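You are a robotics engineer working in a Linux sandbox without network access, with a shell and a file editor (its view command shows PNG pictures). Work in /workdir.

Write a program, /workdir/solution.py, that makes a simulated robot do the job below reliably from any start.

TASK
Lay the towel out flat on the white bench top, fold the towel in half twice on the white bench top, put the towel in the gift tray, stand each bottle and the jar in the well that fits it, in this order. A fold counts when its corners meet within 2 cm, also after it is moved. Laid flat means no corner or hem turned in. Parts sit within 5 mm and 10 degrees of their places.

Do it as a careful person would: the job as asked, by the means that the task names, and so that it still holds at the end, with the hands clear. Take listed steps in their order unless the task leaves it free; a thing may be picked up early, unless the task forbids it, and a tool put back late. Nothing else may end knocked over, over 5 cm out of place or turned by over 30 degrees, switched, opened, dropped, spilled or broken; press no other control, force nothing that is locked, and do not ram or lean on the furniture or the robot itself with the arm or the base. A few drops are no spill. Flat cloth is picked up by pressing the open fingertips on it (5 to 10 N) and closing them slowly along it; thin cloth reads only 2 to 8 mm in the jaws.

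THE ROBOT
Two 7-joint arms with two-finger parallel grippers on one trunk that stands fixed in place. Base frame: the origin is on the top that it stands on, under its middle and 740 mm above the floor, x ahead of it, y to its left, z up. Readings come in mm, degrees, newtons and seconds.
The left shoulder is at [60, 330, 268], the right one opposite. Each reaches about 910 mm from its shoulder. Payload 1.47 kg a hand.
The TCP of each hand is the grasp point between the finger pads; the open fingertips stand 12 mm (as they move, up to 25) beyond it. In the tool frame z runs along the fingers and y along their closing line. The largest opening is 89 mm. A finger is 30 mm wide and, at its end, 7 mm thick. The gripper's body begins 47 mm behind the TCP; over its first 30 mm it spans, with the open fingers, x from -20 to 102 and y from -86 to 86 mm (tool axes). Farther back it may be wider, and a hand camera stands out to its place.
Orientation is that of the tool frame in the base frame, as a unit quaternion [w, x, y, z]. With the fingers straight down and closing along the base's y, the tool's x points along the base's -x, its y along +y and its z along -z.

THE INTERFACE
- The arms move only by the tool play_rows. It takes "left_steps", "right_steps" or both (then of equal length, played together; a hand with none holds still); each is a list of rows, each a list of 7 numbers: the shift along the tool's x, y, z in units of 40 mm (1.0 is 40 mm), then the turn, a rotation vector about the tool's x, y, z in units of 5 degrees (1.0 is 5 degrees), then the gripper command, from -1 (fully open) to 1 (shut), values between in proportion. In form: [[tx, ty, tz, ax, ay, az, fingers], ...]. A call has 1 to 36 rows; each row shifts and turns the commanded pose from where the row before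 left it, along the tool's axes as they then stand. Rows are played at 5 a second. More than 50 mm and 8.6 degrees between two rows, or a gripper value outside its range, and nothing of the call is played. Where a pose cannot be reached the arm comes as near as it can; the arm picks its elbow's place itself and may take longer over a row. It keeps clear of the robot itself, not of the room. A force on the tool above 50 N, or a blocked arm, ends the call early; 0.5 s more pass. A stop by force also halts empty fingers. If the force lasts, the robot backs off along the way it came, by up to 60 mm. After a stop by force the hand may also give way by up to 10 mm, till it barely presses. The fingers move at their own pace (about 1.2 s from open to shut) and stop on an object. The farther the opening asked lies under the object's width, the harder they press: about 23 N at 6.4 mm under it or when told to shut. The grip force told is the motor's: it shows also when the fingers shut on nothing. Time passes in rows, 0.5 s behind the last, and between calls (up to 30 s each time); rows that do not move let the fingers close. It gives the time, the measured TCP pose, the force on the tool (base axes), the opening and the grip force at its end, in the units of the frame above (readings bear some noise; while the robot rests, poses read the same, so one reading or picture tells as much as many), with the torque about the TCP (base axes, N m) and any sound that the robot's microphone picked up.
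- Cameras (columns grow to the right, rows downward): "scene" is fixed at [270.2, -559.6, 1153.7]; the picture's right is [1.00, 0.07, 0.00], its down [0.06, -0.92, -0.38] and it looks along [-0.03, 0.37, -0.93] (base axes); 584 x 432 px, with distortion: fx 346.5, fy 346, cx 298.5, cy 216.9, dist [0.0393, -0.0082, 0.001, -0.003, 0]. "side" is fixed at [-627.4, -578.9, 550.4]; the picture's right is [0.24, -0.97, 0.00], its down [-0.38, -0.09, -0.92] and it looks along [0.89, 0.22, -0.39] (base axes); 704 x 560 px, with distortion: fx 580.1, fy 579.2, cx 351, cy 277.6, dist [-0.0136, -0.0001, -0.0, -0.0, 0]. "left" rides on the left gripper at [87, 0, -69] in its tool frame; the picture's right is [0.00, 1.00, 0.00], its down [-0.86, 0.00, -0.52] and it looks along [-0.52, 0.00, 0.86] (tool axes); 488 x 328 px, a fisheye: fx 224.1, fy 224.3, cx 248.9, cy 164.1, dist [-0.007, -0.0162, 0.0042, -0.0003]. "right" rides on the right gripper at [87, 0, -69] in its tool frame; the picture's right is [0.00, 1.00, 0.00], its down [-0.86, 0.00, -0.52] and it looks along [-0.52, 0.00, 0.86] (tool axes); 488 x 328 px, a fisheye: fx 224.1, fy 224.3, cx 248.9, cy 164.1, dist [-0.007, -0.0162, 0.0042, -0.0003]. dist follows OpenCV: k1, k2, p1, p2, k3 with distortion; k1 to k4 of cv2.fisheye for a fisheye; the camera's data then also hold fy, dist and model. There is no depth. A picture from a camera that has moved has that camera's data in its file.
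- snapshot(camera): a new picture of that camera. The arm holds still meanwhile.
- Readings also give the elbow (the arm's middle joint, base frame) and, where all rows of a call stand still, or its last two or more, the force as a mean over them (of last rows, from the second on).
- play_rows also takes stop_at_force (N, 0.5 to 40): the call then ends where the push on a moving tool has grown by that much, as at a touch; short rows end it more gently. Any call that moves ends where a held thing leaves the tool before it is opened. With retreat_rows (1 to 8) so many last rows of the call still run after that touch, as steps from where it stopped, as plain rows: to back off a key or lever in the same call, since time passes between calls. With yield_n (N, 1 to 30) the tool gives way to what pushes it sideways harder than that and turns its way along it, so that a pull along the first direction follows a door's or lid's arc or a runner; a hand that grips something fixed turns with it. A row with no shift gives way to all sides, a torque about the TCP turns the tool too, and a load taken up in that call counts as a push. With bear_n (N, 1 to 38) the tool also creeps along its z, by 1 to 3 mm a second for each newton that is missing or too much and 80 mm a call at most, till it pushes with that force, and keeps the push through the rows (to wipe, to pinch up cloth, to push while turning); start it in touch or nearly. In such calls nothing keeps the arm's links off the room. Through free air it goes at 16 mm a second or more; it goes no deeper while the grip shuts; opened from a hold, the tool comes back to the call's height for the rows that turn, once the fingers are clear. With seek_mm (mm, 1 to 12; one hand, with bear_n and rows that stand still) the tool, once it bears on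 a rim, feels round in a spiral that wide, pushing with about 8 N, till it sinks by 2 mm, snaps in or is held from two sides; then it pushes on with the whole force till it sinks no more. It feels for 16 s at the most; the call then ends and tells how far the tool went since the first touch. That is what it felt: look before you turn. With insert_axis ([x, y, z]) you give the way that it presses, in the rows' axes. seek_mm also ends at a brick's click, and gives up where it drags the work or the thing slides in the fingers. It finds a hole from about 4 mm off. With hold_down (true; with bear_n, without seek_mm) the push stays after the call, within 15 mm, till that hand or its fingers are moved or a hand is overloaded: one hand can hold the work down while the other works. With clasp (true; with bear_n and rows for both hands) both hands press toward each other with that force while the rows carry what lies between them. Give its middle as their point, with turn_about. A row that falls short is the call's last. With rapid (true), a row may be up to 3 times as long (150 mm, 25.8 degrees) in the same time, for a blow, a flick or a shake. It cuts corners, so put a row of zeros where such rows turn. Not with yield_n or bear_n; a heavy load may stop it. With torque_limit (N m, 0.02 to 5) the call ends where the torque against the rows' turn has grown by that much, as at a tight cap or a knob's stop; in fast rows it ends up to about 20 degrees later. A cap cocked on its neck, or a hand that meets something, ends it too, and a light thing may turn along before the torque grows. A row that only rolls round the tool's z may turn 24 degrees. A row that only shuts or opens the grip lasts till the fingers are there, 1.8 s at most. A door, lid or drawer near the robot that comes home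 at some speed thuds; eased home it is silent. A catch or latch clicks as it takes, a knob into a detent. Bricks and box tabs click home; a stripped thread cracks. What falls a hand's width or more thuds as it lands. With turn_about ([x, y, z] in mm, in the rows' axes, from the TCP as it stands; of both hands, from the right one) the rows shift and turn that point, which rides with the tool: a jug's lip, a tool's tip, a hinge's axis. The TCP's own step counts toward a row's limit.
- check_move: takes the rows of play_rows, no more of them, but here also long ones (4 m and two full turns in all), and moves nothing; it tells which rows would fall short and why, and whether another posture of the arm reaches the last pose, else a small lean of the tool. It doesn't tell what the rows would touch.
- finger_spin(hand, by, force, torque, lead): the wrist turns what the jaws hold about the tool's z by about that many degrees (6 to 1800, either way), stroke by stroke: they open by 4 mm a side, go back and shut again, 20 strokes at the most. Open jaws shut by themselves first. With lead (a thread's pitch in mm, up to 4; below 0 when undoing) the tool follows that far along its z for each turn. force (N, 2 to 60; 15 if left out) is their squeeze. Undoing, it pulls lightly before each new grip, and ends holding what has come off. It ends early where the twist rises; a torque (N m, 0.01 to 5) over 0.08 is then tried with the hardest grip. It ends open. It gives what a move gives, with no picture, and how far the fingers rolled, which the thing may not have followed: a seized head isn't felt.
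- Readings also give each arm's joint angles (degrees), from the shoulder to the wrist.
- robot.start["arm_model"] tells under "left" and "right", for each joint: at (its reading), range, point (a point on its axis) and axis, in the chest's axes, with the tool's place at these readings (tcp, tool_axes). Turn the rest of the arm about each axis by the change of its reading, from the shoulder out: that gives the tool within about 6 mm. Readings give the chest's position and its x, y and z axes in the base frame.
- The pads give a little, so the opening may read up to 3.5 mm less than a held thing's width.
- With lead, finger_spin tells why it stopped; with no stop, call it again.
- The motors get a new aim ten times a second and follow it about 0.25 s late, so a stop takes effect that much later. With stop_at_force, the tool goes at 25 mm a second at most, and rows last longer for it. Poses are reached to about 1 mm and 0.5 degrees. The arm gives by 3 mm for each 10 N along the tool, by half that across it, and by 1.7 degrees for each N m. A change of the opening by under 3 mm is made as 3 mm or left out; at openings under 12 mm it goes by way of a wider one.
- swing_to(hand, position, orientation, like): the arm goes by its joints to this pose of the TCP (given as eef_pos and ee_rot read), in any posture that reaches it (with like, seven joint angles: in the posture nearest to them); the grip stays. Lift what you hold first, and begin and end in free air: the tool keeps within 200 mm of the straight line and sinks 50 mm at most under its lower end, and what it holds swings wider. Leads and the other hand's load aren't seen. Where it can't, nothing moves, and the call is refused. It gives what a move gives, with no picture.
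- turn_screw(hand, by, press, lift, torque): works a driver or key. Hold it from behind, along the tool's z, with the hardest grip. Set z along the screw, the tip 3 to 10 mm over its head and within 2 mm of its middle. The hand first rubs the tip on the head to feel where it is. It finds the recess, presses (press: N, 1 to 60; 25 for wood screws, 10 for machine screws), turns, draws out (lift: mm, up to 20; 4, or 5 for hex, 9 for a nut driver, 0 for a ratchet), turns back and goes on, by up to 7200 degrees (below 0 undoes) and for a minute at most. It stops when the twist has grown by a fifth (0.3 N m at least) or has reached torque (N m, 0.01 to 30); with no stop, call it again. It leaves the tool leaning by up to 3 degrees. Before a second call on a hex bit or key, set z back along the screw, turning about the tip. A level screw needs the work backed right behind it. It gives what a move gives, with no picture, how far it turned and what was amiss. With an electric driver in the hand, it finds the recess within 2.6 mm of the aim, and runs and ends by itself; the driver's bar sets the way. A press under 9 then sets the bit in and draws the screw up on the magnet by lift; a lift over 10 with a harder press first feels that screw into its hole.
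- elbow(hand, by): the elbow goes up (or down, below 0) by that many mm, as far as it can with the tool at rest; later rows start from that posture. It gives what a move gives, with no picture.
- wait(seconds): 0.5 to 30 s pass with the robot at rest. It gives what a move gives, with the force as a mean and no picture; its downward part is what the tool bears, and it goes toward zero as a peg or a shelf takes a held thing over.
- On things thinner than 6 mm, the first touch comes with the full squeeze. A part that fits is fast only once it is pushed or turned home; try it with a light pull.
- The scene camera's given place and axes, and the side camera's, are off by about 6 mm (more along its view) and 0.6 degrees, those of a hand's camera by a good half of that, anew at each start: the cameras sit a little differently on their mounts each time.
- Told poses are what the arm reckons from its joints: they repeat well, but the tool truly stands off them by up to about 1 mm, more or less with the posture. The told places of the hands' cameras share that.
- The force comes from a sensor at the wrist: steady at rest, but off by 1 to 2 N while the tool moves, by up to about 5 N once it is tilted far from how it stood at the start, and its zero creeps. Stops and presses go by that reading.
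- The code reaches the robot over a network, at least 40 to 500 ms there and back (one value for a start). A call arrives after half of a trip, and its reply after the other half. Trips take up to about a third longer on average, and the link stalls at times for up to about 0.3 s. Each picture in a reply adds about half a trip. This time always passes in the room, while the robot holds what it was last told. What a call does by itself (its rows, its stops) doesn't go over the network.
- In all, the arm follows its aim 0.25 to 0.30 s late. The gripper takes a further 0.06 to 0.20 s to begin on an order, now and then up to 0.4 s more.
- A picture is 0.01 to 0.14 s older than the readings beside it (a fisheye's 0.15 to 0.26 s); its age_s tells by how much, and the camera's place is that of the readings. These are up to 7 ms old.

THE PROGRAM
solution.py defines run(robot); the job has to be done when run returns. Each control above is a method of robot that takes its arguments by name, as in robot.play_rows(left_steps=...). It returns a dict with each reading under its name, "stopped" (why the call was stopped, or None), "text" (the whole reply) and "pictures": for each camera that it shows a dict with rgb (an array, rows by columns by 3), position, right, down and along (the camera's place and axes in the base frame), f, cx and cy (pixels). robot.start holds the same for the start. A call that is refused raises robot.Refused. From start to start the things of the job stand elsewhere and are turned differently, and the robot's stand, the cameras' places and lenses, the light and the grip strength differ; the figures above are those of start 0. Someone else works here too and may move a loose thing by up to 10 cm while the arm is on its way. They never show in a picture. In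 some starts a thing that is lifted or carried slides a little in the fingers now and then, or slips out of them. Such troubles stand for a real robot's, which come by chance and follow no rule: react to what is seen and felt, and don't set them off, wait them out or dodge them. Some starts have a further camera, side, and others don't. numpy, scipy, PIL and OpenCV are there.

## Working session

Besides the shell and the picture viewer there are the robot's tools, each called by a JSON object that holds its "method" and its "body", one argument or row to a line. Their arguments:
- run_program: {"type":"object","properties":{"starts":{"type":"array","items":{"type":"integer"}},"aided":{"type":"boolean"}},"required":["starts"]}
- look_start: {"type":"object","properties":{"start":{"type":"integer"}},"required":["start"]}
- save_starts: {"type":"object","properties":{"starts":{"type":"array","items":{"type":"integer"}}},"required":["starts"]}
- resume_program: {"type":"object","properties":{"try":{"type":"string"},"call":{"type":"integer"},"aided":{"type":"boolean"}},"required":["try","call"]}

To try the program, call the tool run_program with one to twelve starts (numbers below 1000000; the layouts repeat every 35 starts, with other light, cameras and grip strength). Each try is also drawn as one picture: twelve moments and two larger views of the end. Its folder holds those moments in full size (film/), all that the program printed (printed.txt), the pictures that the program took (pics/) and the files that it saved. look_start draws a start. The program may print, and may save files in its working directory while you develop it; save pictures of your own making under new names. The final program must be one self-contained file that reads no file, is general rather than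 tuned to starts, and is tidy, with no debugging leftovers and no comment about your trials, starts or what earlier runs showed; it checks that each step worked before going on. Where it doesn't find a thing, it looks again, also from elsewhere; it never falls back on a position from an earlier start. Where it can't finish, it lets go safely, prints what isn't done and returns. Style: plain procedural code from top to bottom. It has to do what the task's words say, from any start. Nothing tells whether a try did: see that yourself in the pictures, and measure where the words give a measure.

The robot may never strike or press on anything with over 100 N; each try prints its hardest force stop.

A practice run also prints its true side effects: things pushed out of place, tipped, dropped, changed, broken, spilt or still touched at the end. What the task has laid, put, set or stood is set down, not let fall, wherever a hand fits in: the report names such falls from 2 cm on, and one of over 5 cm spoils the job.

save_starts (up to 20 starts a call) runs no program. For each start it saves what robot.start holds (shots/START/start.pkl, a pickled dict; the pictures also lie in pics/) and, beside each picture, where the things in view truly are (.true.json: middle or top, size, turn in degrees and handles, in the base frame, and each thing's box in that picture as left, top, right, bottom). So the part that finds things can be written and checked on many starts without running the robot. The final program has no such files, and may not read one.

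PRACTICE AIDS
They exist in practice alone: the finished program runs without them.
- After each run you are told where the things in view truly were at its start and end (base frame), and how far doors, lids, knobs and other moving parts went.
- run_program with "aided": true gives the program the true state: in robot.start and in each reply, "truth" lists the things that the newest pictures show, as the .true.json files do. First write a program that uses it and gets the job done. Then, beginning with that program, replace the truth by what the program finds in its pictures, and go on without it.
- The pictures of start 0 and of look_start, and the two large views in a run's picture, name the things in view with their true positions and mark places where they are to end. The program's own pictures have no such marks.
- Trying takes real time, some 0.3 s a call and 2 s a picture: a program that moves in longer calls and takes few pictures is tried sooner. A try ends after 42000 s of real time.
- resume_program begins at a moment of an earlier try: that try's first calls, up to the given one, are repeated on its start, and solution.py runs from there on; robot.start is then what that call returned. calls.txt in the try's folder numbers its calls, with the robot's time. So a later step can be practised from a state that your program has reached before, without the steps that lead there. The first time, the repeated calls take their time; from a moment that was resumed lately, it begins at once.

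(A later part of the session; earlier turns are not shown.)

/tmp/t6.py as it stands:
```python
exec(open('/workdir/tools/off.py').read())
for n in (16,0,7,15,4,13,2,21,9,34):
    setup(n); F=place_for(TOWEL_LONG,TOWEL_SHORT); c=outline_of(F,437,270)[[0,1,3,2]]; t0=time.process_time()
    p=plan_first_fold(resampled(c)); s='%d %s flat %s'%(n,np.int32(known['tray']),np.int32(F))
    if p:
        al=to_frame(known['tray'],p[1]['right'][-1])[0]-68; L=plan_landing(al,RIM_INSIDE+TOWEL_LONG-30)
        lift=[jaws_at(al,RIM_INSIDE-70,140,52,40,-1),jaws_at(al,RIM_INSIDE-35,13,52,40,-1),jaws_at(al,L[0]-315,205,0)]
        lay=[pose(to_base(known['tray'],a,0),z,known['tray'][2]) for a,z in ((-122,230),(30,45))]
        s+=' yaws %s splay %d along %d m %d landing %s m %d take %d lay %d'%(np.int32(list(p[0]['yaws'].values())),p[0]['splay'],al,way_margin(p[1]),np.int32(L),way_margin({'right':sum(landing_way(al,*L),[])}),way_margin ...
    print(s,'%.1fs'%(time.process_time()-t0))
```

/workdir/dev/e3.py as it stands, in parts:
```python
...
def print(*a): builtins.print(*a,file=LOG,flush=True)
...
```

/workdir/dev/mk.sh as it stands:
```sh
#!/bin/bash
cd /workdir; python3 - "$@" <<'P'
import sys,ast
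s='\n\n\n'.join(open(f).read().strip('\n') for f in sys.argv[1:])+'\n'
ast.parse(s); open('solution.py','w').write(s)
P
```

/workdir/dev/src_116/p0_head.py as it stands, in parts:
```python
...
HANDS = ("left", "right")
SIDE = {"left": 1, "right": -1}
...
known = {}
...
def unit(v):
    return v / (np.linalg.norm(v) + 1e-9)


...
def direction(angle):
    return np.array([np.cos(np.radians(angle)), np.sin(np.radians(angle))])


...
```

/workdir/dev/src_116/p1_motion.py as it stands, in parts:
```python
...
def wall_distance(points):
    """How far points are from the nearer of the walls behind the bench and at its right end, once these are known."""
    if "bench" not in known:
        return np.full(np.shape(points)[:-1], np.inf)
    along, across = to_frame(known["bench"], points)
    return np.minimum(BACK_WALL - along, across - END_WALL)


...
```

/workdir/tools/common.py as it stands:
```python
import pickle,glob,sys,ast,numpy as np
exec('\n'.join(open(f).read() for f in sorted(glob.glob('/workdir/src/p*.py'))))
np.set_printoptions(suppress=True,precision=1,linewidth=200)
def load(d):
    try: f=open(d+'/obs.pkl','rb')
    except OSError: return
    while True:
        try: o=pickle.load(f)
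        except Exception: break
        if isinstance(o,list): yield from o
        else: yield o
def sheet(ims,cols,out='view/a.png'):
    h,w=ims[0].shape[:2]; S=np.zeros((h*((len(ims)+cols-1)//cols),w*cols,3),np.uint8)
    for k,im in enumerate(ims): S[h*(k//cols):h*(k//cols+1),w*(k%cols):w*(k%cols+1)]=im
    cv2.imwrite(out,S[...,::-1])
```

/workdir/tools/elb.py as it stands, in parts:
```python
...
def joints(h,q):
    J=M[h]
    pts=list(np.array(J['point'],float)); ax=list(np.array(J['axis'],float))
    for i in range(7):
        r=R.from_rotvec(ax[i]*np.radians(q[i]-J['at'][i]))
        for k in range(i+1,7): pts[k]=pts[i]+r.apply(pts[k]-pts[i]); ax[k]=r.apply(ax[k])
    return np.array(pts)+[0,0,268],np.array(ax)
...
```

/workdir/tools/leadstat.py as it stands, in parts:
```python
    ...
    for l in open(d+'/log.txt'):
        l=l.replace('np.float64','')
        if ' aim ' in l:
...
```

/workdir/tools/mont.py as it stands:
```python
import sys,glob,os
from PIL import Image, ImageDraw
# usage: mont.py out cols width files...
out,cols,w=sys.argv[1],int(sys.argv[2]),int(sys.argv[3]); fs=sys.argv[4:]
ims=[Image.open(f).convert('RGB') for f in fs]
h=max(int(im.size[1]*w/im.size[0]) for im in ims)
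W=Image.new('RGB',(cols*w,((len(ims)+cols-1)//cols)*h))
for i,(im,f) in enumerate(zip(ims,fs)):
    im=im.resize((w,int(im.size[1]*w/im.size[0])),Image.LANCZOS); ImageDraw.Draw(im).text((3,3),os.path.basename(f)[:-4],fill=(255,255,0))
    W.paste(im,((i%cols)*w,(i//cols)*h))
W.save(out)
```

```bash
cd /workdir; cmp solution.py dev/solution_116.py && echo same; cut -c1-230 runs/117_start314/calls.txt | grep -n -i -E "block|stop" | head -30; head -5 runs/117_start314/calls.txt | cut -c1-300; ls runs/117_start314/pics | grep png | tr '\n' ' '
```

```text
same
1 0.1 s snapshot
2 3.7 s play_rows
3 5.8 s play_rows
4 7.3 s play_rows
5 7.5 s snapshot
000_left.png 000_right.png 000_scene.png 000_side.png 001_scene.png 006_right.png 010_right.png 012_right.png 015_right.png 017_right.png 020_right.png 022_right.png 024_right.png 025_scene.png 028_left.png 051_scene.png 055_scene.png 060_scene.png 065_scene.png 071_scene.png 073_right.png 097_left.png 117_right.png 142_right.png 161_scene.png 166_scene.png 168_right.png 186_scene.png 188_left.png 212_left.png 231_left.png 
```

View /workdir/runs/117_start314/film.png

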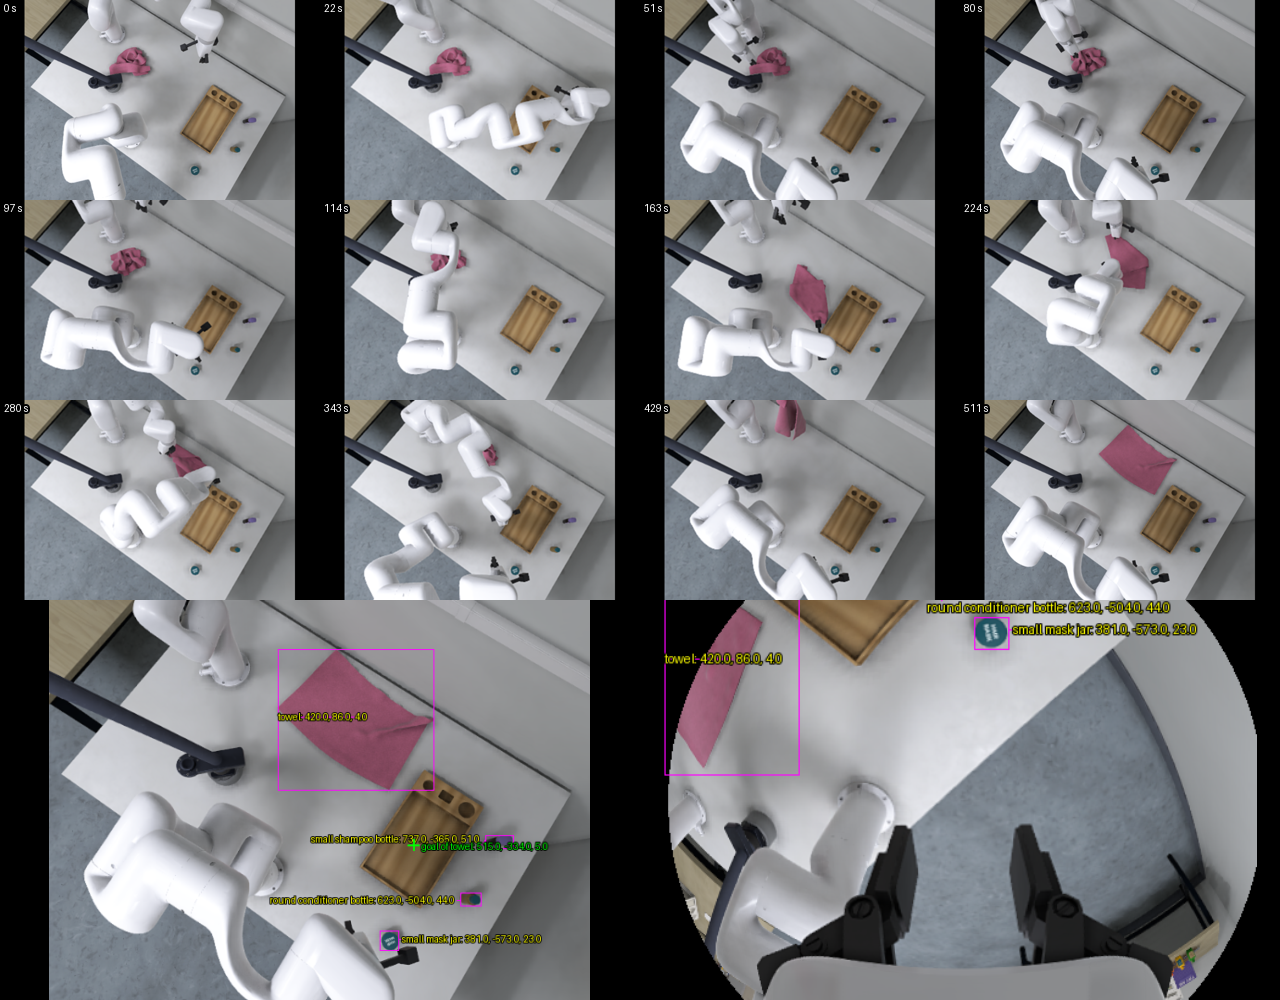

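```bash
cd /workdir && echo "TRIES=6" > /tmp/t6.py; dev/mk.sh src/p*.py dev/hooks.py /tmp/t6.py; awk '{printf "%s:%s:%s ", $1,$2,substr($4,1,4)}' runs/117_start314/calls.txt
```

```text
1:0.1:snap 2:3.7:play 3:5.8:play 4:7.3:play 5:7.5:snap 6:10.2:swin 7:17.0:play 8:17.2:snap 9:19.8:play 10:20.1:snap 11:22.3:play 12:22.5:snap 13:26.3:play 14:26.5:snap 15:30.2:play 16:30.4:snap 17:32.4:play 18:32.7:snap 19:34.5:play 20:34.7:snap 21:35.1:snap 22:38.6:play 23:39.9:play 24:40.1:snap 25:43.1:swin 26:45.6:play 27:47.7:elbo 28:49.6:play 29:51.5:play 30:52.9:elbo 31:54.2:play 32:55.4:play 33:56.5:play 34:62.2:play 35:63.1:play 36:65.5:play 37:74.1:play 38:76.4:play 39:78.2:play 40:79.5:play 41:79.7:snap 42:81.1:play 43:82.1:play 44:84.1:play 45:84.3:snap 46:87.0:play 47:87.9:play 48:90.7:play 49:90.9:snap 50:93.7:play 51:94.7:play 52:97.1:play 53:97.3:snap 54:100.9:play 55:101.8:play 56:105.1:play 57:107.1:elbo 58:107.3:snap 59:112.1:play 60:112.3:snap 61:114.4:swin 62:117.4:play 63:120.1:play 64:121.6:elbo 65:123.5:play 66:124.7:elbo 67:125.8:play 68:126.9:play 69:132.6:play 70:133.6:play 71:136.5:play 72:138.0:play 73:140.9:play 74:146.4:play 75:147.3:play 76:150.9:play 77:153.0:play 78:156.5:play 79:156.7:snap 80:158.8:swin 81:162.9:play 82:165.3:play 83:166.9:play 84:168.5:elbo 85:169.7:play 86:170.8:play 87:181.3:play 88:182.3:play 89:188.0:play 90:190.9:play 91:196.3:play 92:198.6:play 93:199.9:play 94:202.7:play 95:202.8:snap 96:204.8:swin 97:209.1:play 98:210.6:play 99:211.7:play 100:213.0:play 101:223.6:play 102:224.5:play 103:226.9:play 104:228.4:play 105:229.9:elbo 106:231.1:wait 107:232.4:play 108:233.6:wait 109:237.9:play 110:238.9:elbo 111:243.8:play 112:246.6:play 113:247.9:play 114:250.2:play 115:252.2:play 116:253.7:play 117:253.9:snap 118:255.6:swin 119:258.5:play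 120:260.4:play 121:262.4:play 122:264.6:play 123:265.7:elbo 124:266.8:play 125:267.9:play 126:278.6:play 127:280.1:play 128:283.6:play 129:284.5:play 130:287.0:play 131:290.0:play 132:293.1:play 133:294.4:play 134:294.6:snap 135:297.1:play 136:299.0:play 137:300.9:play 138:302.6:play 139:302.8:snap 140:306.4:play 141:306.6:snap 142:308.1:swin 143:311.4:play 144:313.3:play 145:314.4:play 146:315.5:play 147:325.9:play 148:327.3:play 149:330.4:play 150:331.4:play 151:333.2:play 152:336.1:play 153:342.4:play 154:343.4:play 155:345.9:play 156:347.3:play 157:347.5:snap 158:352.0:play 159:352.2:snap 160:354.9:swin 161:357.4:play 162:359.5:play 163:360.9:elbo 164:363.0:play 165:364.3:elbo 166:365.4:play 167:366.5:play 168:367.6:play 169:378.1:play 170:379.3:play 171:382.0:play 172:383.9:play 173:385.8:play 174:386.9:play 175:389.9:play 176:395.5:play 177:396.4:play 178:400.4:play 179:401.7:play 180:404.5:play 181:404.7:snap 182:406.8:swin 183:409.3:play 184:411.2:play 185:412.4:play 186:413.5:play 187:423.8:play 188:424.8:play 189:427.3:play 190:428.8:play 191:430.7:play 192:433.6:play 193:439.2:play 194:440.1:play 195:443.7:play 196:445.0:play 197:447.8:play 198:448.0:snap 199:451.4:play 200:453.3:play 201:455.2:play 202:456.4:elbo 203:458.1:play 204:459.1:elbo 205:460.4:play 206:461.5:play 207:472.4:play 208:473.9:play 209:477.2:play 210:479.3:play 211:480.5:wait 212:485.1:play 213:486.3:wait 214:490.3:play 215:493.8:play 216:495.4:play 217:499.1:play 218:500.6:play 219:503.9:play 220:504.9:play 221:508.8:play 222:509.7:play 223:510.6:play 
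```

{"method": "run_program", "body": {
  "starts": [314],
  "aided": true
}}

```text
start 314: the program ran to its end; ended at 452 s after 194 calls; force stops 0; side effects: none; picture: runs/118_start314/film.png
truly, at the start (base frame, mm): towel middle [137.0, 114.0, 20.0], its own corners [[198.0, 91.0, 3.0], [144.0, 203.0, 4.0], [-9.0, 67.0, 3.0], [240.0, 44.0, 23.0]], 27% lying open; white bench top top [262.0, -92.0, 0.0], turned -45.0 degrees; tray top [515.0, -334.0, 5.0], turned -45.0 degrees; round conditioner bottle middle [623.0, -504.0, 44.0], turned 139.0 degrees; small shampoo bottle middle [737.0, -365.0, 51.0], turned -10.0 degrees; small mask jar middle [381.0, -573.0, 23.0], turned -168.0 degrees; gift tray middle [537.0, -311.0, 13.0], turned -45.0 degrees
truly, at the end (base frame, mm): towel middle [490.0, -10.0, 12.0], its own corners [[442.0, -192.0, 26.0], [472.0, -169.0, 3.0], [393.0, 181.0, 3.0], [445.0, 166.0, 27.0]], 37% lying open; white bench top top [262.0, -92.0, 0.0], turned -45.0 degrees; tray top [504.0, -351.0, 5.0], turned -44.0 degrees; round conditioner bottle middle [623.0, -504.0, 44.0], turned 139.0 degrees; small shampoo bottle middle [737.0, -365.0, 51.0], turned -10.0 degrees; small mask jar middle [381.0, -573.0, 23.0], turned -168.0 degrees
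Not done: folding the towel into the tray; standing the bottles and the jar in their wells; keeping the towel folded and in its place (an arm was stopped: stopped in row 8 (left hand): the arm was blocked (forearm on something outside); the commanded pose is now the measured one).
```

```bash
cd /workdir && dev/mk.sh src/p*.py; cut -c1-220 runs/118_start314/log.txt | sed 's/np.float64//g' | grep -vE '^\s+(\^|~)' | head -110
```

```text
[c6 10s] tray [543.0, -311.5, 45.3] ([537.0, -311.0, 13.0], -45.0, 0)
[c18 33s] mount [1.77, 2.89, -3.11, -0.38, -0.09, 0.49] [[590.2, -165.2], [681.7, -257.5], [632.6, -207.7]]
[c20 35s] tray [538.4, -310.2, 44.9] ([537.0, -311.0, 13.0], -45.0, 0)
[c25 42s] #0 look area 0.27 True ([[198, 91, 3], [144, 203, 4], [-9, 67, 3], [240, 44, 23]], 0.27, 58.0)
[c35 62s]  pinch True l [5, 104, 57, 58] gap 11.7/19N F[0, 0, 0]
   STOP [c36 62s] stopped in row 9 (left hand): the arm was blocked (forearm on something outside); the commanded pose is now the measured one
[c36 66s] **k); after(out,*a,**k); return out
  File "solution.py", line 1540, in pack_towel
    along = fold_first(*lay_flat())
  File "solution.py", line 1198, in lay_flat
    last = spread_once(towel, last, attempt)
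  File "solution.py", line 1182, in spread_once
    return spread_with_one_hand(hand, grip, way)
  File "solution.py", line 980, in spread_with_one_hand
    go({hand: way[:2]})
  File "solution.py", line 292, in go
    raise Trouble("an arm was stopped: " + stopped)
<run_path>.Trouble: an arm was stopped: stopped in row 9 (left hand): the arm was blocked (forearm on something outside); the commanded pose is now the measured one

   STOP [c37 66s] stopped in row 1 (left hand): the arm was blocked (forearm on something outside); the commanded pose is now the measured one
   STOP [c40 70s] stopped in row 4 (left hand): the arm was blocked (forearm on something outside); the commanded pose is now the measured one
[c40 72s] clear_hands
[c44 76s] #1 look area 0.31 True ([[199, 90, 3], [143, 202, 3], [-38, 91, 3], [21, 44, 7]], 0.31, 57.0)
[c53 94s]  pinch True l [210, 135, 56, -65] gap 7.4/16N F[0, 0, 0]
   STOP [c54 94s] stopped in row 9 (left hand): the arm was blocked (forearm on something outside); the commanded pose is now the measured one
[c54 98s] **k); after(out,*a,**k); return out
  File "solution.py", line 1540, in pack_towel
    along = fold_first(*lay_flat())
  File "solution.py", line 1198, in lay_flat
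    last = spread_once(towel, last, attempt)
  File "solution.py", line 1182, in spread_once
    return spread_with_one_hand(hand, grip, way)
  File "solution.py", line 980, in spread_with_one_hand
    go({hand: way[:2]})
  File "solution.py", line 292, in go
    raise Trouble("an arm was stopped: " + stopped)
<run_path>.Trouble: an arm was stopped: stopped in row 9 (left hand): the arm was blocked (forearm on something outside); the commanded pose is now the measured one

[c59 118s] clear_hands
[c63 125s] #2 look area 0.31 True ([[260, 130, 9], [331, 280, 3], [90, 168, 3], [213, 55, 3]], 0.31, 65.0)
[c70 145s]  pinch True l [213, 69, 50, -3] gap 6.6/6N F[0, 0, 0]
[c74 158s]  let_go l [355, -278, 36, 5] gap 6.2/5N F[0, 0, 0]
[c78 164s] #3 look area 0.69 True ([[340, -15, 3], [361, 215, 3], [317, -145, 3], [356, -296, 6]], 0.68, 35.0)
[c83 182s]  pinch True l [368, 209, 50, 8] gap 3.5/21N F[0, -1, 0] r [358, -280, 50, 7] gap 6.6/5N F[0, 0, 0]
[c88 191s]  span 497 l [151, 168, 490, 54] gap 3.5/21N F[1, -1, 0] r [508, -189, 490, 52] gap 6.2/4N F[-1, 1, 0]
[c91 200s]  let_go l [85, 96, 32, 54] gap 3.5/21N F[1, -1, 0] r [448, -251, 51, 53] gap 6.2/4N F[5, 8, 27]
   STOP [c97 211s] stopped in row 3 (left hand): the arm was blocked (forearm on something outside); the commanded pose is now the measured one
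[c97 212s] 063, in g
    out=f(*a,**k); after(out,*a,**k); return out
  File "solution.py", line 617, in look_at_towel
    hand, pic = look_down(centre, height, (axis + 90, axis - 90))
  File "solution.py", line 489, in look_down
    travel({hand: goal}, {hand: WIDEST})
  File "solution.py", line 402, in travel
    go(leg, gaps)
  File "solution.py", line 292, in go
    raise Trouble("an arm was stopped: " + stopped)
<run_path>.Trouble: an arm was stopped: stopped in row 3 (left hand): the arm was blocked (forearm on something outside); the commanded pose is now the measured one

   STOP [c99 213s] stopped in row 4 (left hand): the arm was blocked (forearm on something outside); the commanded pose is now the measured one
[c99 215s] clear_hands
   STOP [c101 215s] stopped in row 6 (left hand): the arm was blocked (forearm on something outside); the commanded pose is now the measured one
[c101 218s] 063, in g
    out=f(*a,**k); after(out,*a,**k); return out
  File "solution.py", line 617, in look_at_towel
    hand, pic = look_down(centre, height, (axis + 90, axis - 90))
  File "solution.py", line 489, in look_down
    travel({hand: goal}, {hand: WIDEST})
  File "solution.py", line 402, in travel
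    go(leg, gaps)
  File "solution.py", line 292, in go
    raise Trouble("an arm was stopped: " + stopped)
<run_path>.Trouble: an arm was stopped: stopped in row 6 (left hand): the arm was blocked (forearm on something outside); the commanded pose is now the measured one

[c103 222s] clear_hands
   STOP [c105 222s] stopped in row 4 (left hand): the arm was blocked; the commanded pose is now the measured one
[c105 225s] ^^
  File "solution.py", line 2063, in g
    out=f(*a,**k); after(out,*a,**k); return out
  File "solution.py", line 617, in look_at_towel
    hand, pic = look_down(centre, height, (axis + 90, axis - 90))
  File "solution.py", line 489, in look_down
    travel({hand: goal}, {hand: WIDEST})
  File "solution.py", line 402, in travel
    go(leg, gaps)
  File "solution.py", line 292, in go
    raise Trouble("an arm was stopped: " + stopped)
<run_path>.Trouble: an arm was stopped: stopped in row 4 (left hand): the arm was blocked; the commanded pose is now the measured one

[c107 227s] clear_hands
[c112 233s] #4 look area 0.62 True ([[337, 139, 3], [72, 76, 3], [448, -49, 3], [450, -256, 27]], 0.61, 27.0)
[c118 254s]  pinch True l [329, 122, 49, -35] gap 5.1/2N F[0, 0, 0] r [438, -65, 50, -53] gap 4.7/3N F[0, 0, 0]
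[c123 268s]  span 482 l [155, 164, 490, 0] gap 2.7/22N F[1, -1, 0] r [502, -185, 490, -90] gap 5.5/4N F[-1, 1, 0]
[c127 278s]  let_go l [304, 305, 34, 0] gap 2.7/21N F[0, -2, 3] r [645, -37, 33, -90] gap 5.5/5N F[-1, 0, 2]
[c132 290s] #5 look area 0.59 True ([[315, 310, 31], [256, 68, 3], [654, -25, 3], [411, -89, 5]], 0.59, 36.0)
[c139 314s]  pinch True l [305, 316, 51, -13] gap 2.3/21N F[0, -1, 0] r [418, -71, 49, 150] gap 3.5/21N F[0, 0, 0]
   STOP [c143 319s] stopped in row 3 (left hand): the held thing left the tool; the commanded pose is now the measured one
[c144 321s]  span 431 l [176, 143, 490, 19] gap 0.0/12N F[0, 0, 0] r [484, -164, 490, 181] gap 3.5/21N F[0, 0, 0]
[c146 327s]  let_go l [177, 143, 58, 19] gap 0.0/13N F[0, 0, 0] r [484, -163, 63, 182] gap 3.5/20N F[0, 0, 3]
[c155 348s] #6 look area 0.21 True ([[499, -68, 3], [455, -223, 3], [535, -209, 34], [448, -228, 47]], 0.2, 69.0)
[c161 368s]  pinch True l [394, -191, 59, -85] gap 6.2/4N F[0, 0, 0]
[c167 386s]  let_go l [356, -278, 36, 5] gap 6.6/5N F[0, 2, 5]
[c171 394s] #7 look area 0.28 True ([[289, -103, 3], [373, -151, 3], [256, -45, 3], [305, -55, 12]], 0.27, 52.0)
[c176 413s]  pinch True l [266, -54, 48, 28] gap 5.1/3N F[0, 0, 0] r [341, -276, 58, 11] gap 6.2/3N F[0, 0, 0]
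[c180 420s]  span 246 l [241, 80, 490, 53] gap 5.5/4N F[1, -1, 0] r [421, -101, 490, 37] gap 6.6/4N F[-1, 1, 0]
[c183 431s]  let_go l [404, 173, 34, 53] gap 5.1/3N F[0, -1, 2] r [579, 1, 36, 37] gap 6.6/4N F[-2, -1, 5]
[c189 442s] #8 look area 0.38 True ([[442, -192, 26], [472, -169, 3], [393, 181, 3], [445, 166, 27]], 0.37, 38.0)
   STOP [c190 442s] stopped in row 8 (left hand): the arm was blocked (forearm on something outside); the commanded pose is now the measured one
[c190 446s] ):
  File "solution.py", line 2063, in g
```

```bash
cd /workdir; grep -E "^(2[1-9]|3[0-9]|4[0-3]|5[3-9]|7[0-4]|9[4-9]|10[0-9]|18[7-9]|19[0-4]) " runs/118_start314/joints.txt | cut -c1-230 | sed "s/('r'.*\])) */ /; s/, /,/g; s/real [0-9]* //"; grep -n "right_joint angles' in out" dev/hooks.py | cut -c200-600; python tools/mont.py view/a.png 2 700 runs/118_start314/pics/000_side.png runs/118_start314/pics/000_scene.png shots/34/pics/000_side.png shots/34/pics/000_scene.png 2>&1 | tail -1; ls shots/34/pics
```

```text
22 play_ 39s ('l',[213,183,422],[1,-55,11,125,22,105,-72]) ('r',[313,-478,352],[29,-53,-34,128,-28,95,11]) wall [422,789]
23 play_ 40s ('l',[171,163,401],[4,-64,12,132,27,106,-71]) ('r',[265,-535,380],[30,-56,-38,120,-32,107,-3]) wall [434,787]
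25 swing 42s ('l',[171,163,401],[4,-64,12,132,26,106,-71]) ('r',[265,-535,380],[-30,-35,-9,123,-5,92,-38]) wall [433,773]
26 play_ 45s ('l',[138,120,332],[-6,-83,27,141,38,108,-37]) ('r',[265,-534,380],[-30,-35,-9,122,-5,92,-38]) wall [504,773]
27 play_ 47s ('l',[95,79,253],[-11,-102,40,144,52,120,8]) ('r',[265,-535,380],[-30,-36,-9,123,-5,91,-38]) wall [533,774]
28 elbow 48s ('l',[95,79,253],[36,-62,36,150,26,82,45]) ('r',[265,-535,380],[-30,-36,-9,123,-5,91,-38]) wall [334,774]
29 play_ 50s ('l',[35,95,170],[36,-74,51,159,46,87,88]) ('r',[264,-535,380],[-30,-35,-9,122,-5,92,-38]) wall [349,773]
30 elbow 52s ('l',[35,95,170],[82,-47,14,163,10,64,123]) ('r',[264,-535,380],[-30,-35,-9,122,-5,92,-38]) wall [168,773]
31 play_ 54s ('l',[5,103,129],[81,-47,24,169,21,57,145]) ('r',[265,-534,379],[-30,-35,-9,123,-5,92,-37]) wall [176,773]
32 play_ 55s ('l',[4,102,60],[82,-31,29,174,25,36,145]) ('r',[265,-534,380],[-30,-35,-9,123,-5,92,-37]) wall [218,773]
33 play_ 56s ('l',[4,102,34],[81,-22,31,175,26,26,145]) ('r',[265,-534,380],[-30,-35,-9,123,-5,92,-37]) wall [245,773]
34 play_ 61s ('l',[4,101,34],[81,-22,31,175,26,26,144]) ('r',[265,-534,380],[-30,-35,-9,123,-5,92,-37]) wall [247,773]
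35 play_ 62s ('l',[5,103,56],[82,-30,29,175,26,35,144]) ('r',[265,-534,380],[-30,-35,-9,123,-5,92,-37]) wall [220,773]
36 play_ 66s ('l',[57,130,253],[81,-59,6,155,5,84,107]) ('r',[265,-534,380],[-30,-35,-9,123,-5,92,-37]) wall [137,773]
37 play_ 67s ('l',[59,130,253],[85,-58,3,155,2,84,110]) ('r',[265,-534,380],[-30,-35,-9,123,-5,92,-37]) wall [126,773]
38 play_ 69s ('l',[58,130,253],[85,-58,3,155,3,83,110]) ('r',[265,-534,380],[-30,-35,-9,123,-5,92,-37]) wall [126,773]
39 play_ 70s ('l',[58,130,253],[85,-58,3,155,3,83,110]) ('r',[265,-534,380],[-30,-35,-9,123,-5,92,-37]) wall [126,773]
40 play_ 72s ('l',[76,133,262],[81,-58,3,153,2,85,101]) ('r',[265,-535,380],[-30,-35,-9,123,-5,92,-38]) wall [139,774]
42 play_ 75s ('l',[142,68,345],[62,-34,10,126,0,93,133]) ('r',[265,-535,380],[-30,-35,-9,123,-5,92,-38]) wall [241,774]
43 play_ 76s ('l',[186,26,400],[52,-15,15,102,-1,106,157]) ('r',[265,-534,379],[-30,-35,-9,123,-5,92,-38]) wall [276,773]
53 play_ 94s ('l',[209,135,56],[68,-25,-20,173,-17,32,0]) ('r',[265,-534,380],[-30,-36,-9,123,-5,92,-38]) wall [217,774]
54 play_ 98s ('l',[258,190,329],[73,-52,-22,137,-17,93,-45]) ('r',[265,-534,380],[-30,-36,-9,123,-5,92,-38]) wall [153,774]
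55 play_ 110s ('l',[260,191,51],[70,-29,-46,171,-37,35,-43]) ('r',[265,-534,380],[-30,-36,-9,123,-5,92,-38]) wall [185,774]
56 play_ 112s ('l',[259,191,50],[69,-29,-45,172,-37,35,-43]) ('r',[265,-534,380],[-30,-36,-9,123,-5,92,-38]) wall [185,774]
57 play_ 114s ('l',[259,191,169],[68,-52,-32,162,-27,67,-44]) ('r',[265,-534,380],[-30,-36,-9,123,-5,92,-38]) wall [159,774]
58 play_ 116s ('l',[284,313,476],[59,-46,-22,106,-18,116,-42]) ('r',[265,-534,379],[-30,-35,-9,123,-5,92,-38]) wall [202,774]
59 play_ 118s ('l',[275,330,509],[58,-44,-21,98,-18,122,-42]) ('r',[265,-535,380],[-30,-35,-9,122,-5,92,-38]) wall [209,774]
70 play_ 145s ('l',[212,69,50],[49,-10,11,162,4,27,53]) ('r',[264,-534,380],[3,-43,-28,122,-19,97,-21]) wall [276,855]
71 play_ 148s ('l',[296,288,529],[41,-32,-14,91,-8,119,28]) ('r',[264,-534,380],[3,-43,-28,122,-19,97,-21]) wall [261,856]
72 play_ 149s ('l',[303,312,567],[40,-26,-18,79,-9,125,23]) ('r',[264,-534,380],[3,-43,-28,122,-19,97,-21]) wall [257,856]
73 play_ 152s ('l',[303,312,566],[40,-26,-17,79,-9,125,23]) ('r',[264,-534,380],[3,-43,-28,122,-19,97,-21]) wall [258,855]
74 play_ 158s ('l',[354,-277,35],[60,54,5,67,-5,58,71]) ('r',[264,-534,380],[3,-43,-28,122,-19,97,-21]) wall [343,856]
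94 play_ 207s ('l',[161,120,246],[59,-51,3,153,2,77,86]) ('r',[404,-210,221],[23,-22,-4,140,0,58,-31]) wall [220,783]
95 play_ 209s ('l',[256,151,340],[66,-43,-15,133,-10,89,44]) ('r',[362,-155,285],[26,-31,1,138,4,66,-22]) wall [193,799]
96 play_ 211s ('l',[266,250,434],[74,-52,-22,117,-19,111,7]) ('r',[318,-99,349],[28,-35,8,131,7,72,-11]) wall [150,807]
97 play_ 212s ('l',[268,268,451],[77,-53,-23,113,-20,115,1]) ('r',[312,-90,361],[29,-36,9,130,8,73,-10]) wall [140,807]
98 play_ 213s ('l',[268,269,451],[77,-53,-23,113,-20,115,1]) ('r',[312,-90,360],[29,-36,9,130,8,73,-10]) wall [140,807]
99 play_ 215s ('l',[270,279,460],[73,-51,-22,111,-20,116,-5]) ('r',[324,-150,362],[25,-39,4,131,5,77,-11]) wall [154,817]
101 play_ 218s ('l',[274,327,505],[74,-50,-24,99,-23,126,-28]) ('r',[342,-218,397],[24,-44,-4,129,2,80,-23]) wall [152,817]
102 play_ 219s ('l',[274,327,505],[74,-50,-24,99,-23,126,-28]) ('r',[342,-218,397],[24,-44,-4,129,2,80,-23]) wall [152,818]
103 play_ 222s ('l',[275,329,509],[75,-49,-24,97,-23,126,-30]) ('r',[263,-535,381],[0,-42,-27,122,-18,96,-22]) wall [150,860]
105 play_ 225s ('l',[288,264,486],[78,-47,-26,103,-19,117,-36]) ('r',[266,-534,379],[0,-42,-27,122,-18,96,-22]) wall [146,860]
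106 play_ 226s ('l',[288,264,486],[78,-47,-26,103,-19,117,-36]) ('r',[266,-534,379],[0,-42,-27,122,-18,96,-22]) wall [144,860]
107 play_ 227s ('l',[274,330,509],[72,-48,-24,97,-22,126,-33]) ('r',[265,-534,379],[0,-42,-27,122,-18,96,-22]) wall [160,860]
109 play_ 229s ('l',[299,211,468],[84,-46,-28,106,-18,109,-40]) ('r',[265,-534,379],[0,-42,-27,122,-18,96,-22]) wall [133,860]
187 play_ 440s ('l',[303,295,435],[51,-45,-21,115,-15,106,-15]) ('r',[359,-9,350],[26,-10,23,108,-7,78,77]) wall [227,734]
188 play_ 442s ('l',[275,328,509],[61,-44,-22,98,-18,123,-40]) ('r',[297,-13,401],[26,-14,29,101,-7,93,100]) wall [198,750]
190 play_ 446s ('l',[344,255,315],[73,-49,-37,132,-28,92,-53]) ('r',[377,-101,258],[23,-17,14,129,-2,66,75]) wall [145,764]
191 play_ 446s ('l',[344,255,315],[73,-49,-37,132,-28,92,-53]) ('r',[377,-98,261],[23,-17,15,129,-2,66,75]) wall [145,764]
192 play_ 450s ('l',[275,329,509],[62,-45,-22,98,-19,123,-39]) ('r',[264,-536,379],[19,-50,-35,121,-27,102,-11]) wall [196,821]
193 play_ 451s ('l',[275,329,509],[62,-45,-22,98,-19,123,-39]) ('r',[264,-535,379],[19,-50,-35,121,-27,102,-11]) wall [196,821]
194 play_ 452s ('l',[274,330,510],[62,-45,-22,98,-19,123,-40]) ('r',[265,-534,380],[19,-50,-35,121,-27,102,-10]) wall [196,822]
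t angles']).tolist()) for h in HANDS],'wall',[int(min(999,wall_distance(out[h+'_elbow']))) for h in HANDS],file=JL,flush=True)
000_left.json
000_left.png
000_left.true.json
000_right.json
000_right.png
000_right.true.json
000_scene.json
000_scene.png
000_scene.true.json
000_side.json
000_side.png
000_side.true.json
```

View /workdir/view/a.png

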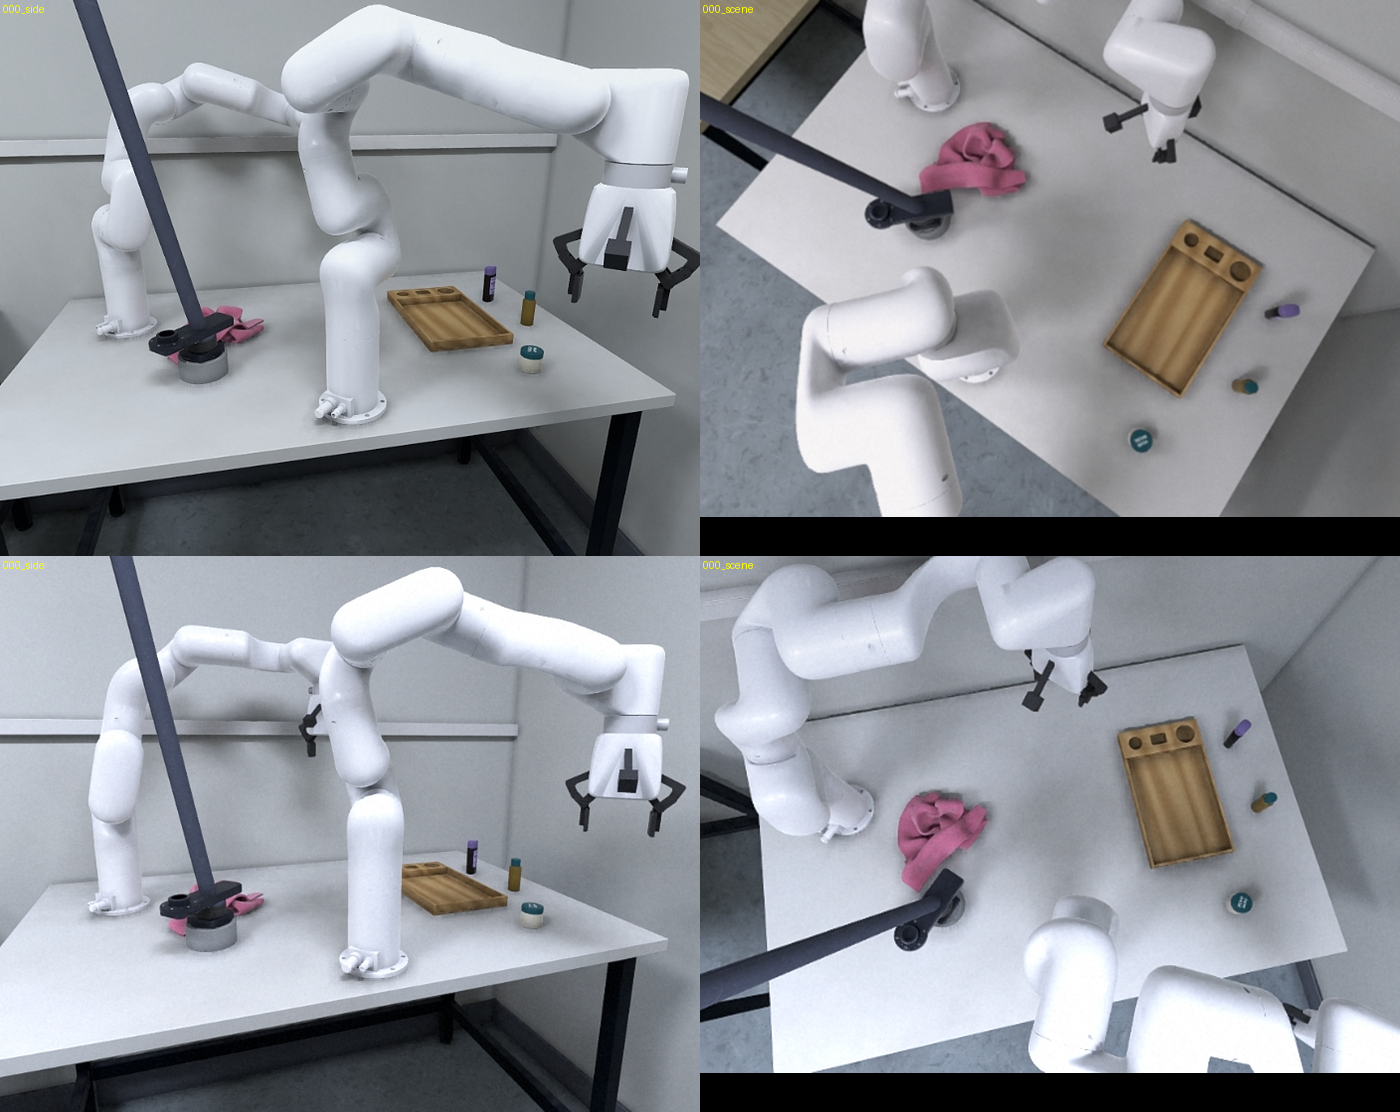

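```bash
cd /workdir && cat > tools/fore.py <<'P'
exec(open('/workdir/tools/common.py').read())
import re
S=pickle.load(open('shots/34/start.pkl','rb')); M=S['arm_model']
if len(sys.argv)>1:
    print(M['left']); print(M['right']); print(pickle.load(open('shots/3/start.pkl','rb'))['arm_model']['left']==M['left'])
def fk(hand,q):
    m=M[hand]; J=m['joints'] if isinstance(m,dict) else m
    R=np.eye(3); t=np.zeros(3); pts=[];ax=[]
    for j,a in zip(J,q):
        p=R@np.array(j['point'])+t; u=R@np.array(j['axis']); pts.append(p); ax.append(u)
        r=Rotation.from_rotvec(u*(a-j['at']),degrees=True).as_matrix(); R=r@R; t=r@(t-p)+p
    return np.array(pts)+[0,0,268],np.array(ax),R@np.array(m['tcp'])+t+[0,0,268],R@np.array(m['tool_axes']).T
if __name__=='__main__':
  d='runs/118_start314'; known['bench']=np.array(ast.literal_eval(open(d+'/known.txt').read())['bench'])
  bl={int(x) for x in re.findall(r'STOP \[c(\d+) .*blocked',open(d+'/log.txt').read())}
  for l in open(d+'/joints.txt'):
    n=int(l.split()[0]); p,q=ast.literal_eval(re.search(r"\('l', (.*?)\)",l).group(1)); P,A,tcp,_=fk('left',q)
    if wall_distance(P[3])<175:
        nrm=direction(known['bench'][2]); print(n,'B' if n in bl else ' ',q[:4],'elbow',P[3].round(),'wd %.0f'%wall_distance(P[3]),'axis.n %.2f'%(A[3][:2]@nrm),'axz %.2f'%A[3][2],'err %.0f'%np.linalg.norm(tcp-p),['%.0f'%(wall_distance(P[3]+s*A[3]*np.sign(A[3][:2]@nrm))) for s in (70,90,110)])
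P
python tools/fore.py v | cut -c1-1200
```

```text
{'at': [38.79, 11.91, 2.34, 79.81, -0.38, 88.33, -138.74], 'range': [[-175.0, 175.0], [-116.0, 118.0], [-175.0, 175.0], [-3.0, 181.0], [-175.0, 175.0], [-95.0, 178.0], [-175.0, 175.0]], 'point': [[60.0, 330.0, 0.0], [60.0, 330.0, 0.0], [107.1, 292.1, 286.7], [145.8, 258.3, 275.9], [405.9, 32.2, 343.2], [405.9, 32.2, 343.2], [463.0, -17.8, 246.2]], 'axis': [[0.0, 0.0, -1.0], [0.6265, 0.7794, 0.0], [-0.1608, 0.1293, -0.9785], [0.6572, 0.7537, -0.0084], [-0.7532, 0.6571, 0.0297], [0.6573, 0.7536, -0.0017], [0.0016, 0.0009, 1.0]], 'slides': [False, False, False, False, False, False, False], 'tcp': [462.8, -17.9, 96.4], 'tool_axes': [[-1.0, -0.0029, 0.0016], [-0.0029, 1.0, -0.0009], [-0.0016, -0.0009, -1.0]]}
{'at': [-69.74, -14.55, -1.05, 125.28, -0.1, 69.35, 109.43], 'range': [[-175.0, 175.0], [-116.0, 118.0], [-175.0, 175.0], [-3.0, 181.0], [-175.0, 175.0], [-95.0, 178.0], [-175.0, 175.0]], 'point': [[60.0, -330.0, 0.0], [60.0, -330.0, 0.0], [34.5, -260.9, 283.6], [51.2, -308.9, 296.8], [166.0, -637.2, 248.1], [166.0, -637.2, 248.1], [191.4, -708.7, 151.0]], 'axis': [[0.0, 0.0, 1.0], [0.9381, 0.3463, 0.0], [-0.087, 0.2357, 0.9679], [0.9441, 0.3296, 0.0046], [0.3098, -0.8825, -0.354], [0.9439, 0.3302, 0.0029], [0.0023, 0.0022, -1.0]], 'slides': [False, False, False, False, False, False, False], 'tcp': [191.7, -708.4, 1.2], 'tool_axes': [[-1.0, 0.0026, -0.0023], [0.0026, 1.0, 0.0023], [0.0023, 0.0022, -1.0]]}
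FalseTraceback (most recent call last):
  File "/workdir/tools/fore.py", line 17, in <module>
    n=int(l.split()[0]); p,q=ast.literal_eval(re.search(r"\('l', (.*?)\)",l).group(1)); P,A,tcp,_=fk('left',q)
                                                                                                  ~~^^^^^^^^^^
  File "/workdir/tools/fore.py", line 7, in fk
    m=M[hand]; J=m['joints'] if isinstance(m,dict) else m
                 ~^^^^^^^^^^
KeyError: 'joints'
```

```bash
cd /workdir && python - <<'P'
s=open('tools/fore.py').read()
s=s.replace("J=m['joints'] if isinstance(m,dict) else m","J=[dict(point=p,axis=unit(np.array(a)),at=t) for p,a,t in zip(m['point'],m['axis'],m['at'])]")
open('tools/fore.py','w').write(s)
P
python tools/fore.py | sed 's/, /,/g' | cut -c1-200
```

```text
30   [82,-47,14,163] elbow [ 22. 506. 505.] wd 169 axis.n 0.68 axz 0.18 err 6 ['122','108','95']
36 B [81,-59,6,155] elbow [ 20. 551. 464.] wd 140 axis.n 0.77 axz 0.09 err 6 ['86','70','55']
37 B [85,-58,3,155] elbow [ 38. 550. 468.] wd 128 axis.n 0.75 axz 0.04 err 6 ['75','60','45']
38   [85,-58,3,155] elbow [ 38. 550. 468.] wd 128 axis.n 0.75 axz 0.04 err 6 ['75','60','45']
39   [85,-58,3,155] elbow [ 38. 550. 468.] wd 128 axis.n 0.75 axz 0.04 err 6 ['75','60','45']
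40 B [81,-58,3,153] elbow [ 23. 548. 468.] wd 140 axis.n 0.79 axz 0.04 err 9 ['84','69','53']
47   [81,-46,-29,165] elbow [ 57. 511. 505.] wd 142 axis.n 0.91 axz -0.35 err 8 ['78','60','42']
54 B [73,-52,-22,137] elbow [ 20. 528. 487.] wd 156 axis.n 0.93 axz -0.30 err 2 ['91','72','54']
57   [68,-52,-32,162] elbow [ 10. 529. 483.] wd 162 axis.n 0.91 axz -0.42 err 6 ['99','80','62']
96   [74,-52,-22,117] elbow [ 24. 529. 487.] wd 153 axis.n 0.92 axz -0.30 err 3 ['88','70','51']
97 B [77,-53,-23,113] elbow [ 34. 534. 483.] wd 141 axis.n 0.91 axz -0.31 err 6 ['78','60','42']
98   [77,-53,-23,113] elbow [ 34. 534. 483.] wd 141 axis.n 0.91 axz -0.31 err 6 ['78','60','42']
99 B [73,-51,-22,111] elbow [ 21. 524. 490.] wd 157 axis.n 0.93 axz -0.29 err 6 ['92','74','55']
101 B [74,-50,-24,99] elbow [ 27. 522. 493.] wd 155 axis.n 0.93 axz -0.31 err 3 ['90','71','53']
102   [74,-50,-24,99] elbow [ 27. 522. 493.] wd 155 axis.n 0.93 axz -0.31 err 3 ['90','71','53']
103   [75,-49,-24,97] elbow [ 32. 519. 496.] wd 154 axis.n 0.92 axz -0.31 err 9 ['89','71','52']
105 B [78,-47,-26,103] elbow [ 45. 513. 502.] wd 149 axis.n 0.92 axz -0.32 err 3 ['85','66','48']
106   [78,-47,-26,103] elbow [ 45. 513. 502.] wd 149 axis.n 0.92 axz -0.32 err 3 ['85','66','48']
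107   [72,-48,-24,97] elbow [ 23. 513. 500.] wd 164 axis.n 0.94 axz -0.30 err 6 ['98','80','61']
109   [84,-46,-28,106] elbow [ 66. 510. 505.] wd 136 axis.n 0.89 axz -0.34 err 9 ['73','55','38']
190 B [73,-49,-37,132] elbow [ 34. 524. 492.] wd 149 axis.n 0.89 axz -0.45 err 2 ['86','68','51']
191   [73,-49,-37,132] elbow [ 34. 524. 492.] wd 149 axis.n 0.89 axz -0.45 err 2 ['86','68','51']
```

```bash
cd /workdir; cat > tools/fore2.py <<'P'
import sys; args=sys.argv[1:]; sys.argv=sys.argv[:1]; __name__='x'
exec(open('/workdir/tools/fore.py').read())
def housing(h,q):
    P,A,_,_=fk(h,q); return P[3]+100*A[3]*SIDE[h]
for pat in args:
  for d in sorted(glob.glob('runs/%s_*'%pat)):
    try: known['bench']=np.array(ast.literal_eval(open(d+'/known.txt').read())['bench'])
    except OSError: continue
    out={h:[] for h in HANDS}
    for l in open(d+'/joints.txt'):
        for h in HANDS:
            p,q=ast.literal_eval(re.search(r"\('%s', (.*?)\)"%h[0],l).group(1)); out[h].append((round(wall_distance(housing(h,q))-65),int(l.split()[0]),p,q[:4]))
    for h in HANDS:
        m=min(out[h])
        if m[0]<70: print(d[5:],h,known['bench'].round(),'n<25:',sum(o[0]<25 for o in out[h]),m)
P
python tools/fore2.py '08[4-9]' '09*' '10*' '11[2-58]' | sed 's/, /,/g'
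```

```text
084_start39 right [310. 170.   0.] n<25: 13 (-66,92,[187,-209,157],[67,-63,-36,167])
084_start48 right [315. 210.   0.] n<25: 14 (-33,57,[315,-303,169],[36,-49,-24,163])
084_start60 right [335. 195.   0.] n<25: 20 (-32,103,[307,-319,202],[33,-59,-28,162])
087_start48 right [315. 210.   0.] n<25: 10 (-116,115,[325,-118,180],[73,-59,-68,167])
088_start48 right [315. 210.   0.] n<25: 16 (-41,84,[315,-304,169],[38,-50,-26,163])
089_start104 left [ 253. -106.   48.] n<25: 4 (19,39,[454,47,46],[20,20,15,125])
092_start104 left [261. -91.  45.] n<25: 3 (-13,72,[312,65,323],[95,-34,-41,125])
100_start41 right [320. 151.   0.] n<25: 7 (-22,246,[317,-312,206],[50,-58,-32,158])
100_start44 left [ 331. -164.   45.] n<25: 0 (29,42,[480,82,34],[13,22,16,124])
101_start50 right [321.  99.   0.] n<25: 0 (55,193,[288,-394,172],[30,-84,-44,170])
101_start60 right [319. 200.   0.] n<25: 11 (-60,154,[325,-218,240],[53,-51,-34,151])
101_start69 left [262. -91.  45.] n<25: 0 (65,87,[128,-31,171],[78,-22,-13,154])
102_start13 right [319. 200.   0.] n<25: 0 (65,182,[563,-390,49],[-13,22,6,119])
102_start4 right [321. 151.  -0.] n<25: 3 (-69,42,[307,-308,192],[65,-81,-40,165])
103_start39 right [319. 150.   0.] n<25: 5 (-43,44,[365,-383,199],[56,-63,-47,154])
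103_start50 right [321.  99.   0.] n<25: 0 (62,69,[257,-373,170],[27,-87,-28,175])
103_start60 right [317. 200.   0.] n<25: 13 (-27,94,[298,-310,203],[43,-41,-38,148])
104_start13 right [320. 200.   0.] n<25: 4 (-43,72,[319,-336,169],[40,-50,-38,159])
104_start4 right [319. 151.   0.] n<25: 2 (-50,42,[317,-286,194],[70,-64,-39,159])
105_start13 right [320. 200.  -0.] n<25: 2 (-34,74,[320,-336,169],[37,-49,-36,159])
105_start4 right [321. 152.   0.] n<25: 8 (-48,42,[316,-287,192],[66,-63,-37,160])
106_start110 right [320. 150.   0.] n<25: 3 (-20,30,[270,-514,374],[42,-65,-37,121])
106_start113 right [320. 150.  -0.] n<25: 3 (-26,30,[265,-535,381],[44,-65,-38,118])
107_start144 right [322. 151.   0.] n<25: 6 (-7,429,[390,-407,198],[46,-49,-47,151])
107_start150 right [320. 149.   0.] n<25: 4 (-23,29,[265,-535,379],[44,-65,-38,118])
107_start152 right [318. 150.   0.] n<25: 4 (-21,29,[264,-534,380],[43,-65,-38,118])
107_start157 right [321. 150.  -0.] n<25: 2 (-11,152,[327,-239,210],[52,-52,-33,157])
107_start159 right [319. 150.   0.] n<25: 4 (-24,29,[270,-514,373],[43,-66,-37,121])
107_start162 right [320. 149.   0.] n<25: 4 (-22,29,[264,-535,380],[43,-65,-38,118])
114_start251 right [320. 150.  -0.] n<25: 13 (-47,4,[325,-212,238],[67,-61,-42,153])
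115_start319 right [320. 150.  -0.] n<25: 5 (-37,47,[377,-391,199],[54,-59,-49,153])
115_start321 right [319. 150.   0.] n<25: 0 (28,41,[409,-269,194],[60,-35,-40,149])
115_start334 right [320. 151.   0.] n<25: 2 (-25,127,[327,-413,333],[48,-61,-34,134])
115_start340 right [321. 201.  -0.] n<25: 15 (-31,40,[278,-257,191],[40,-52,-16,162])
118_start314 left [263. -90.  45.] n<25: 22 (-18,109,[299,211,468],[84,-46,-28,106])
```

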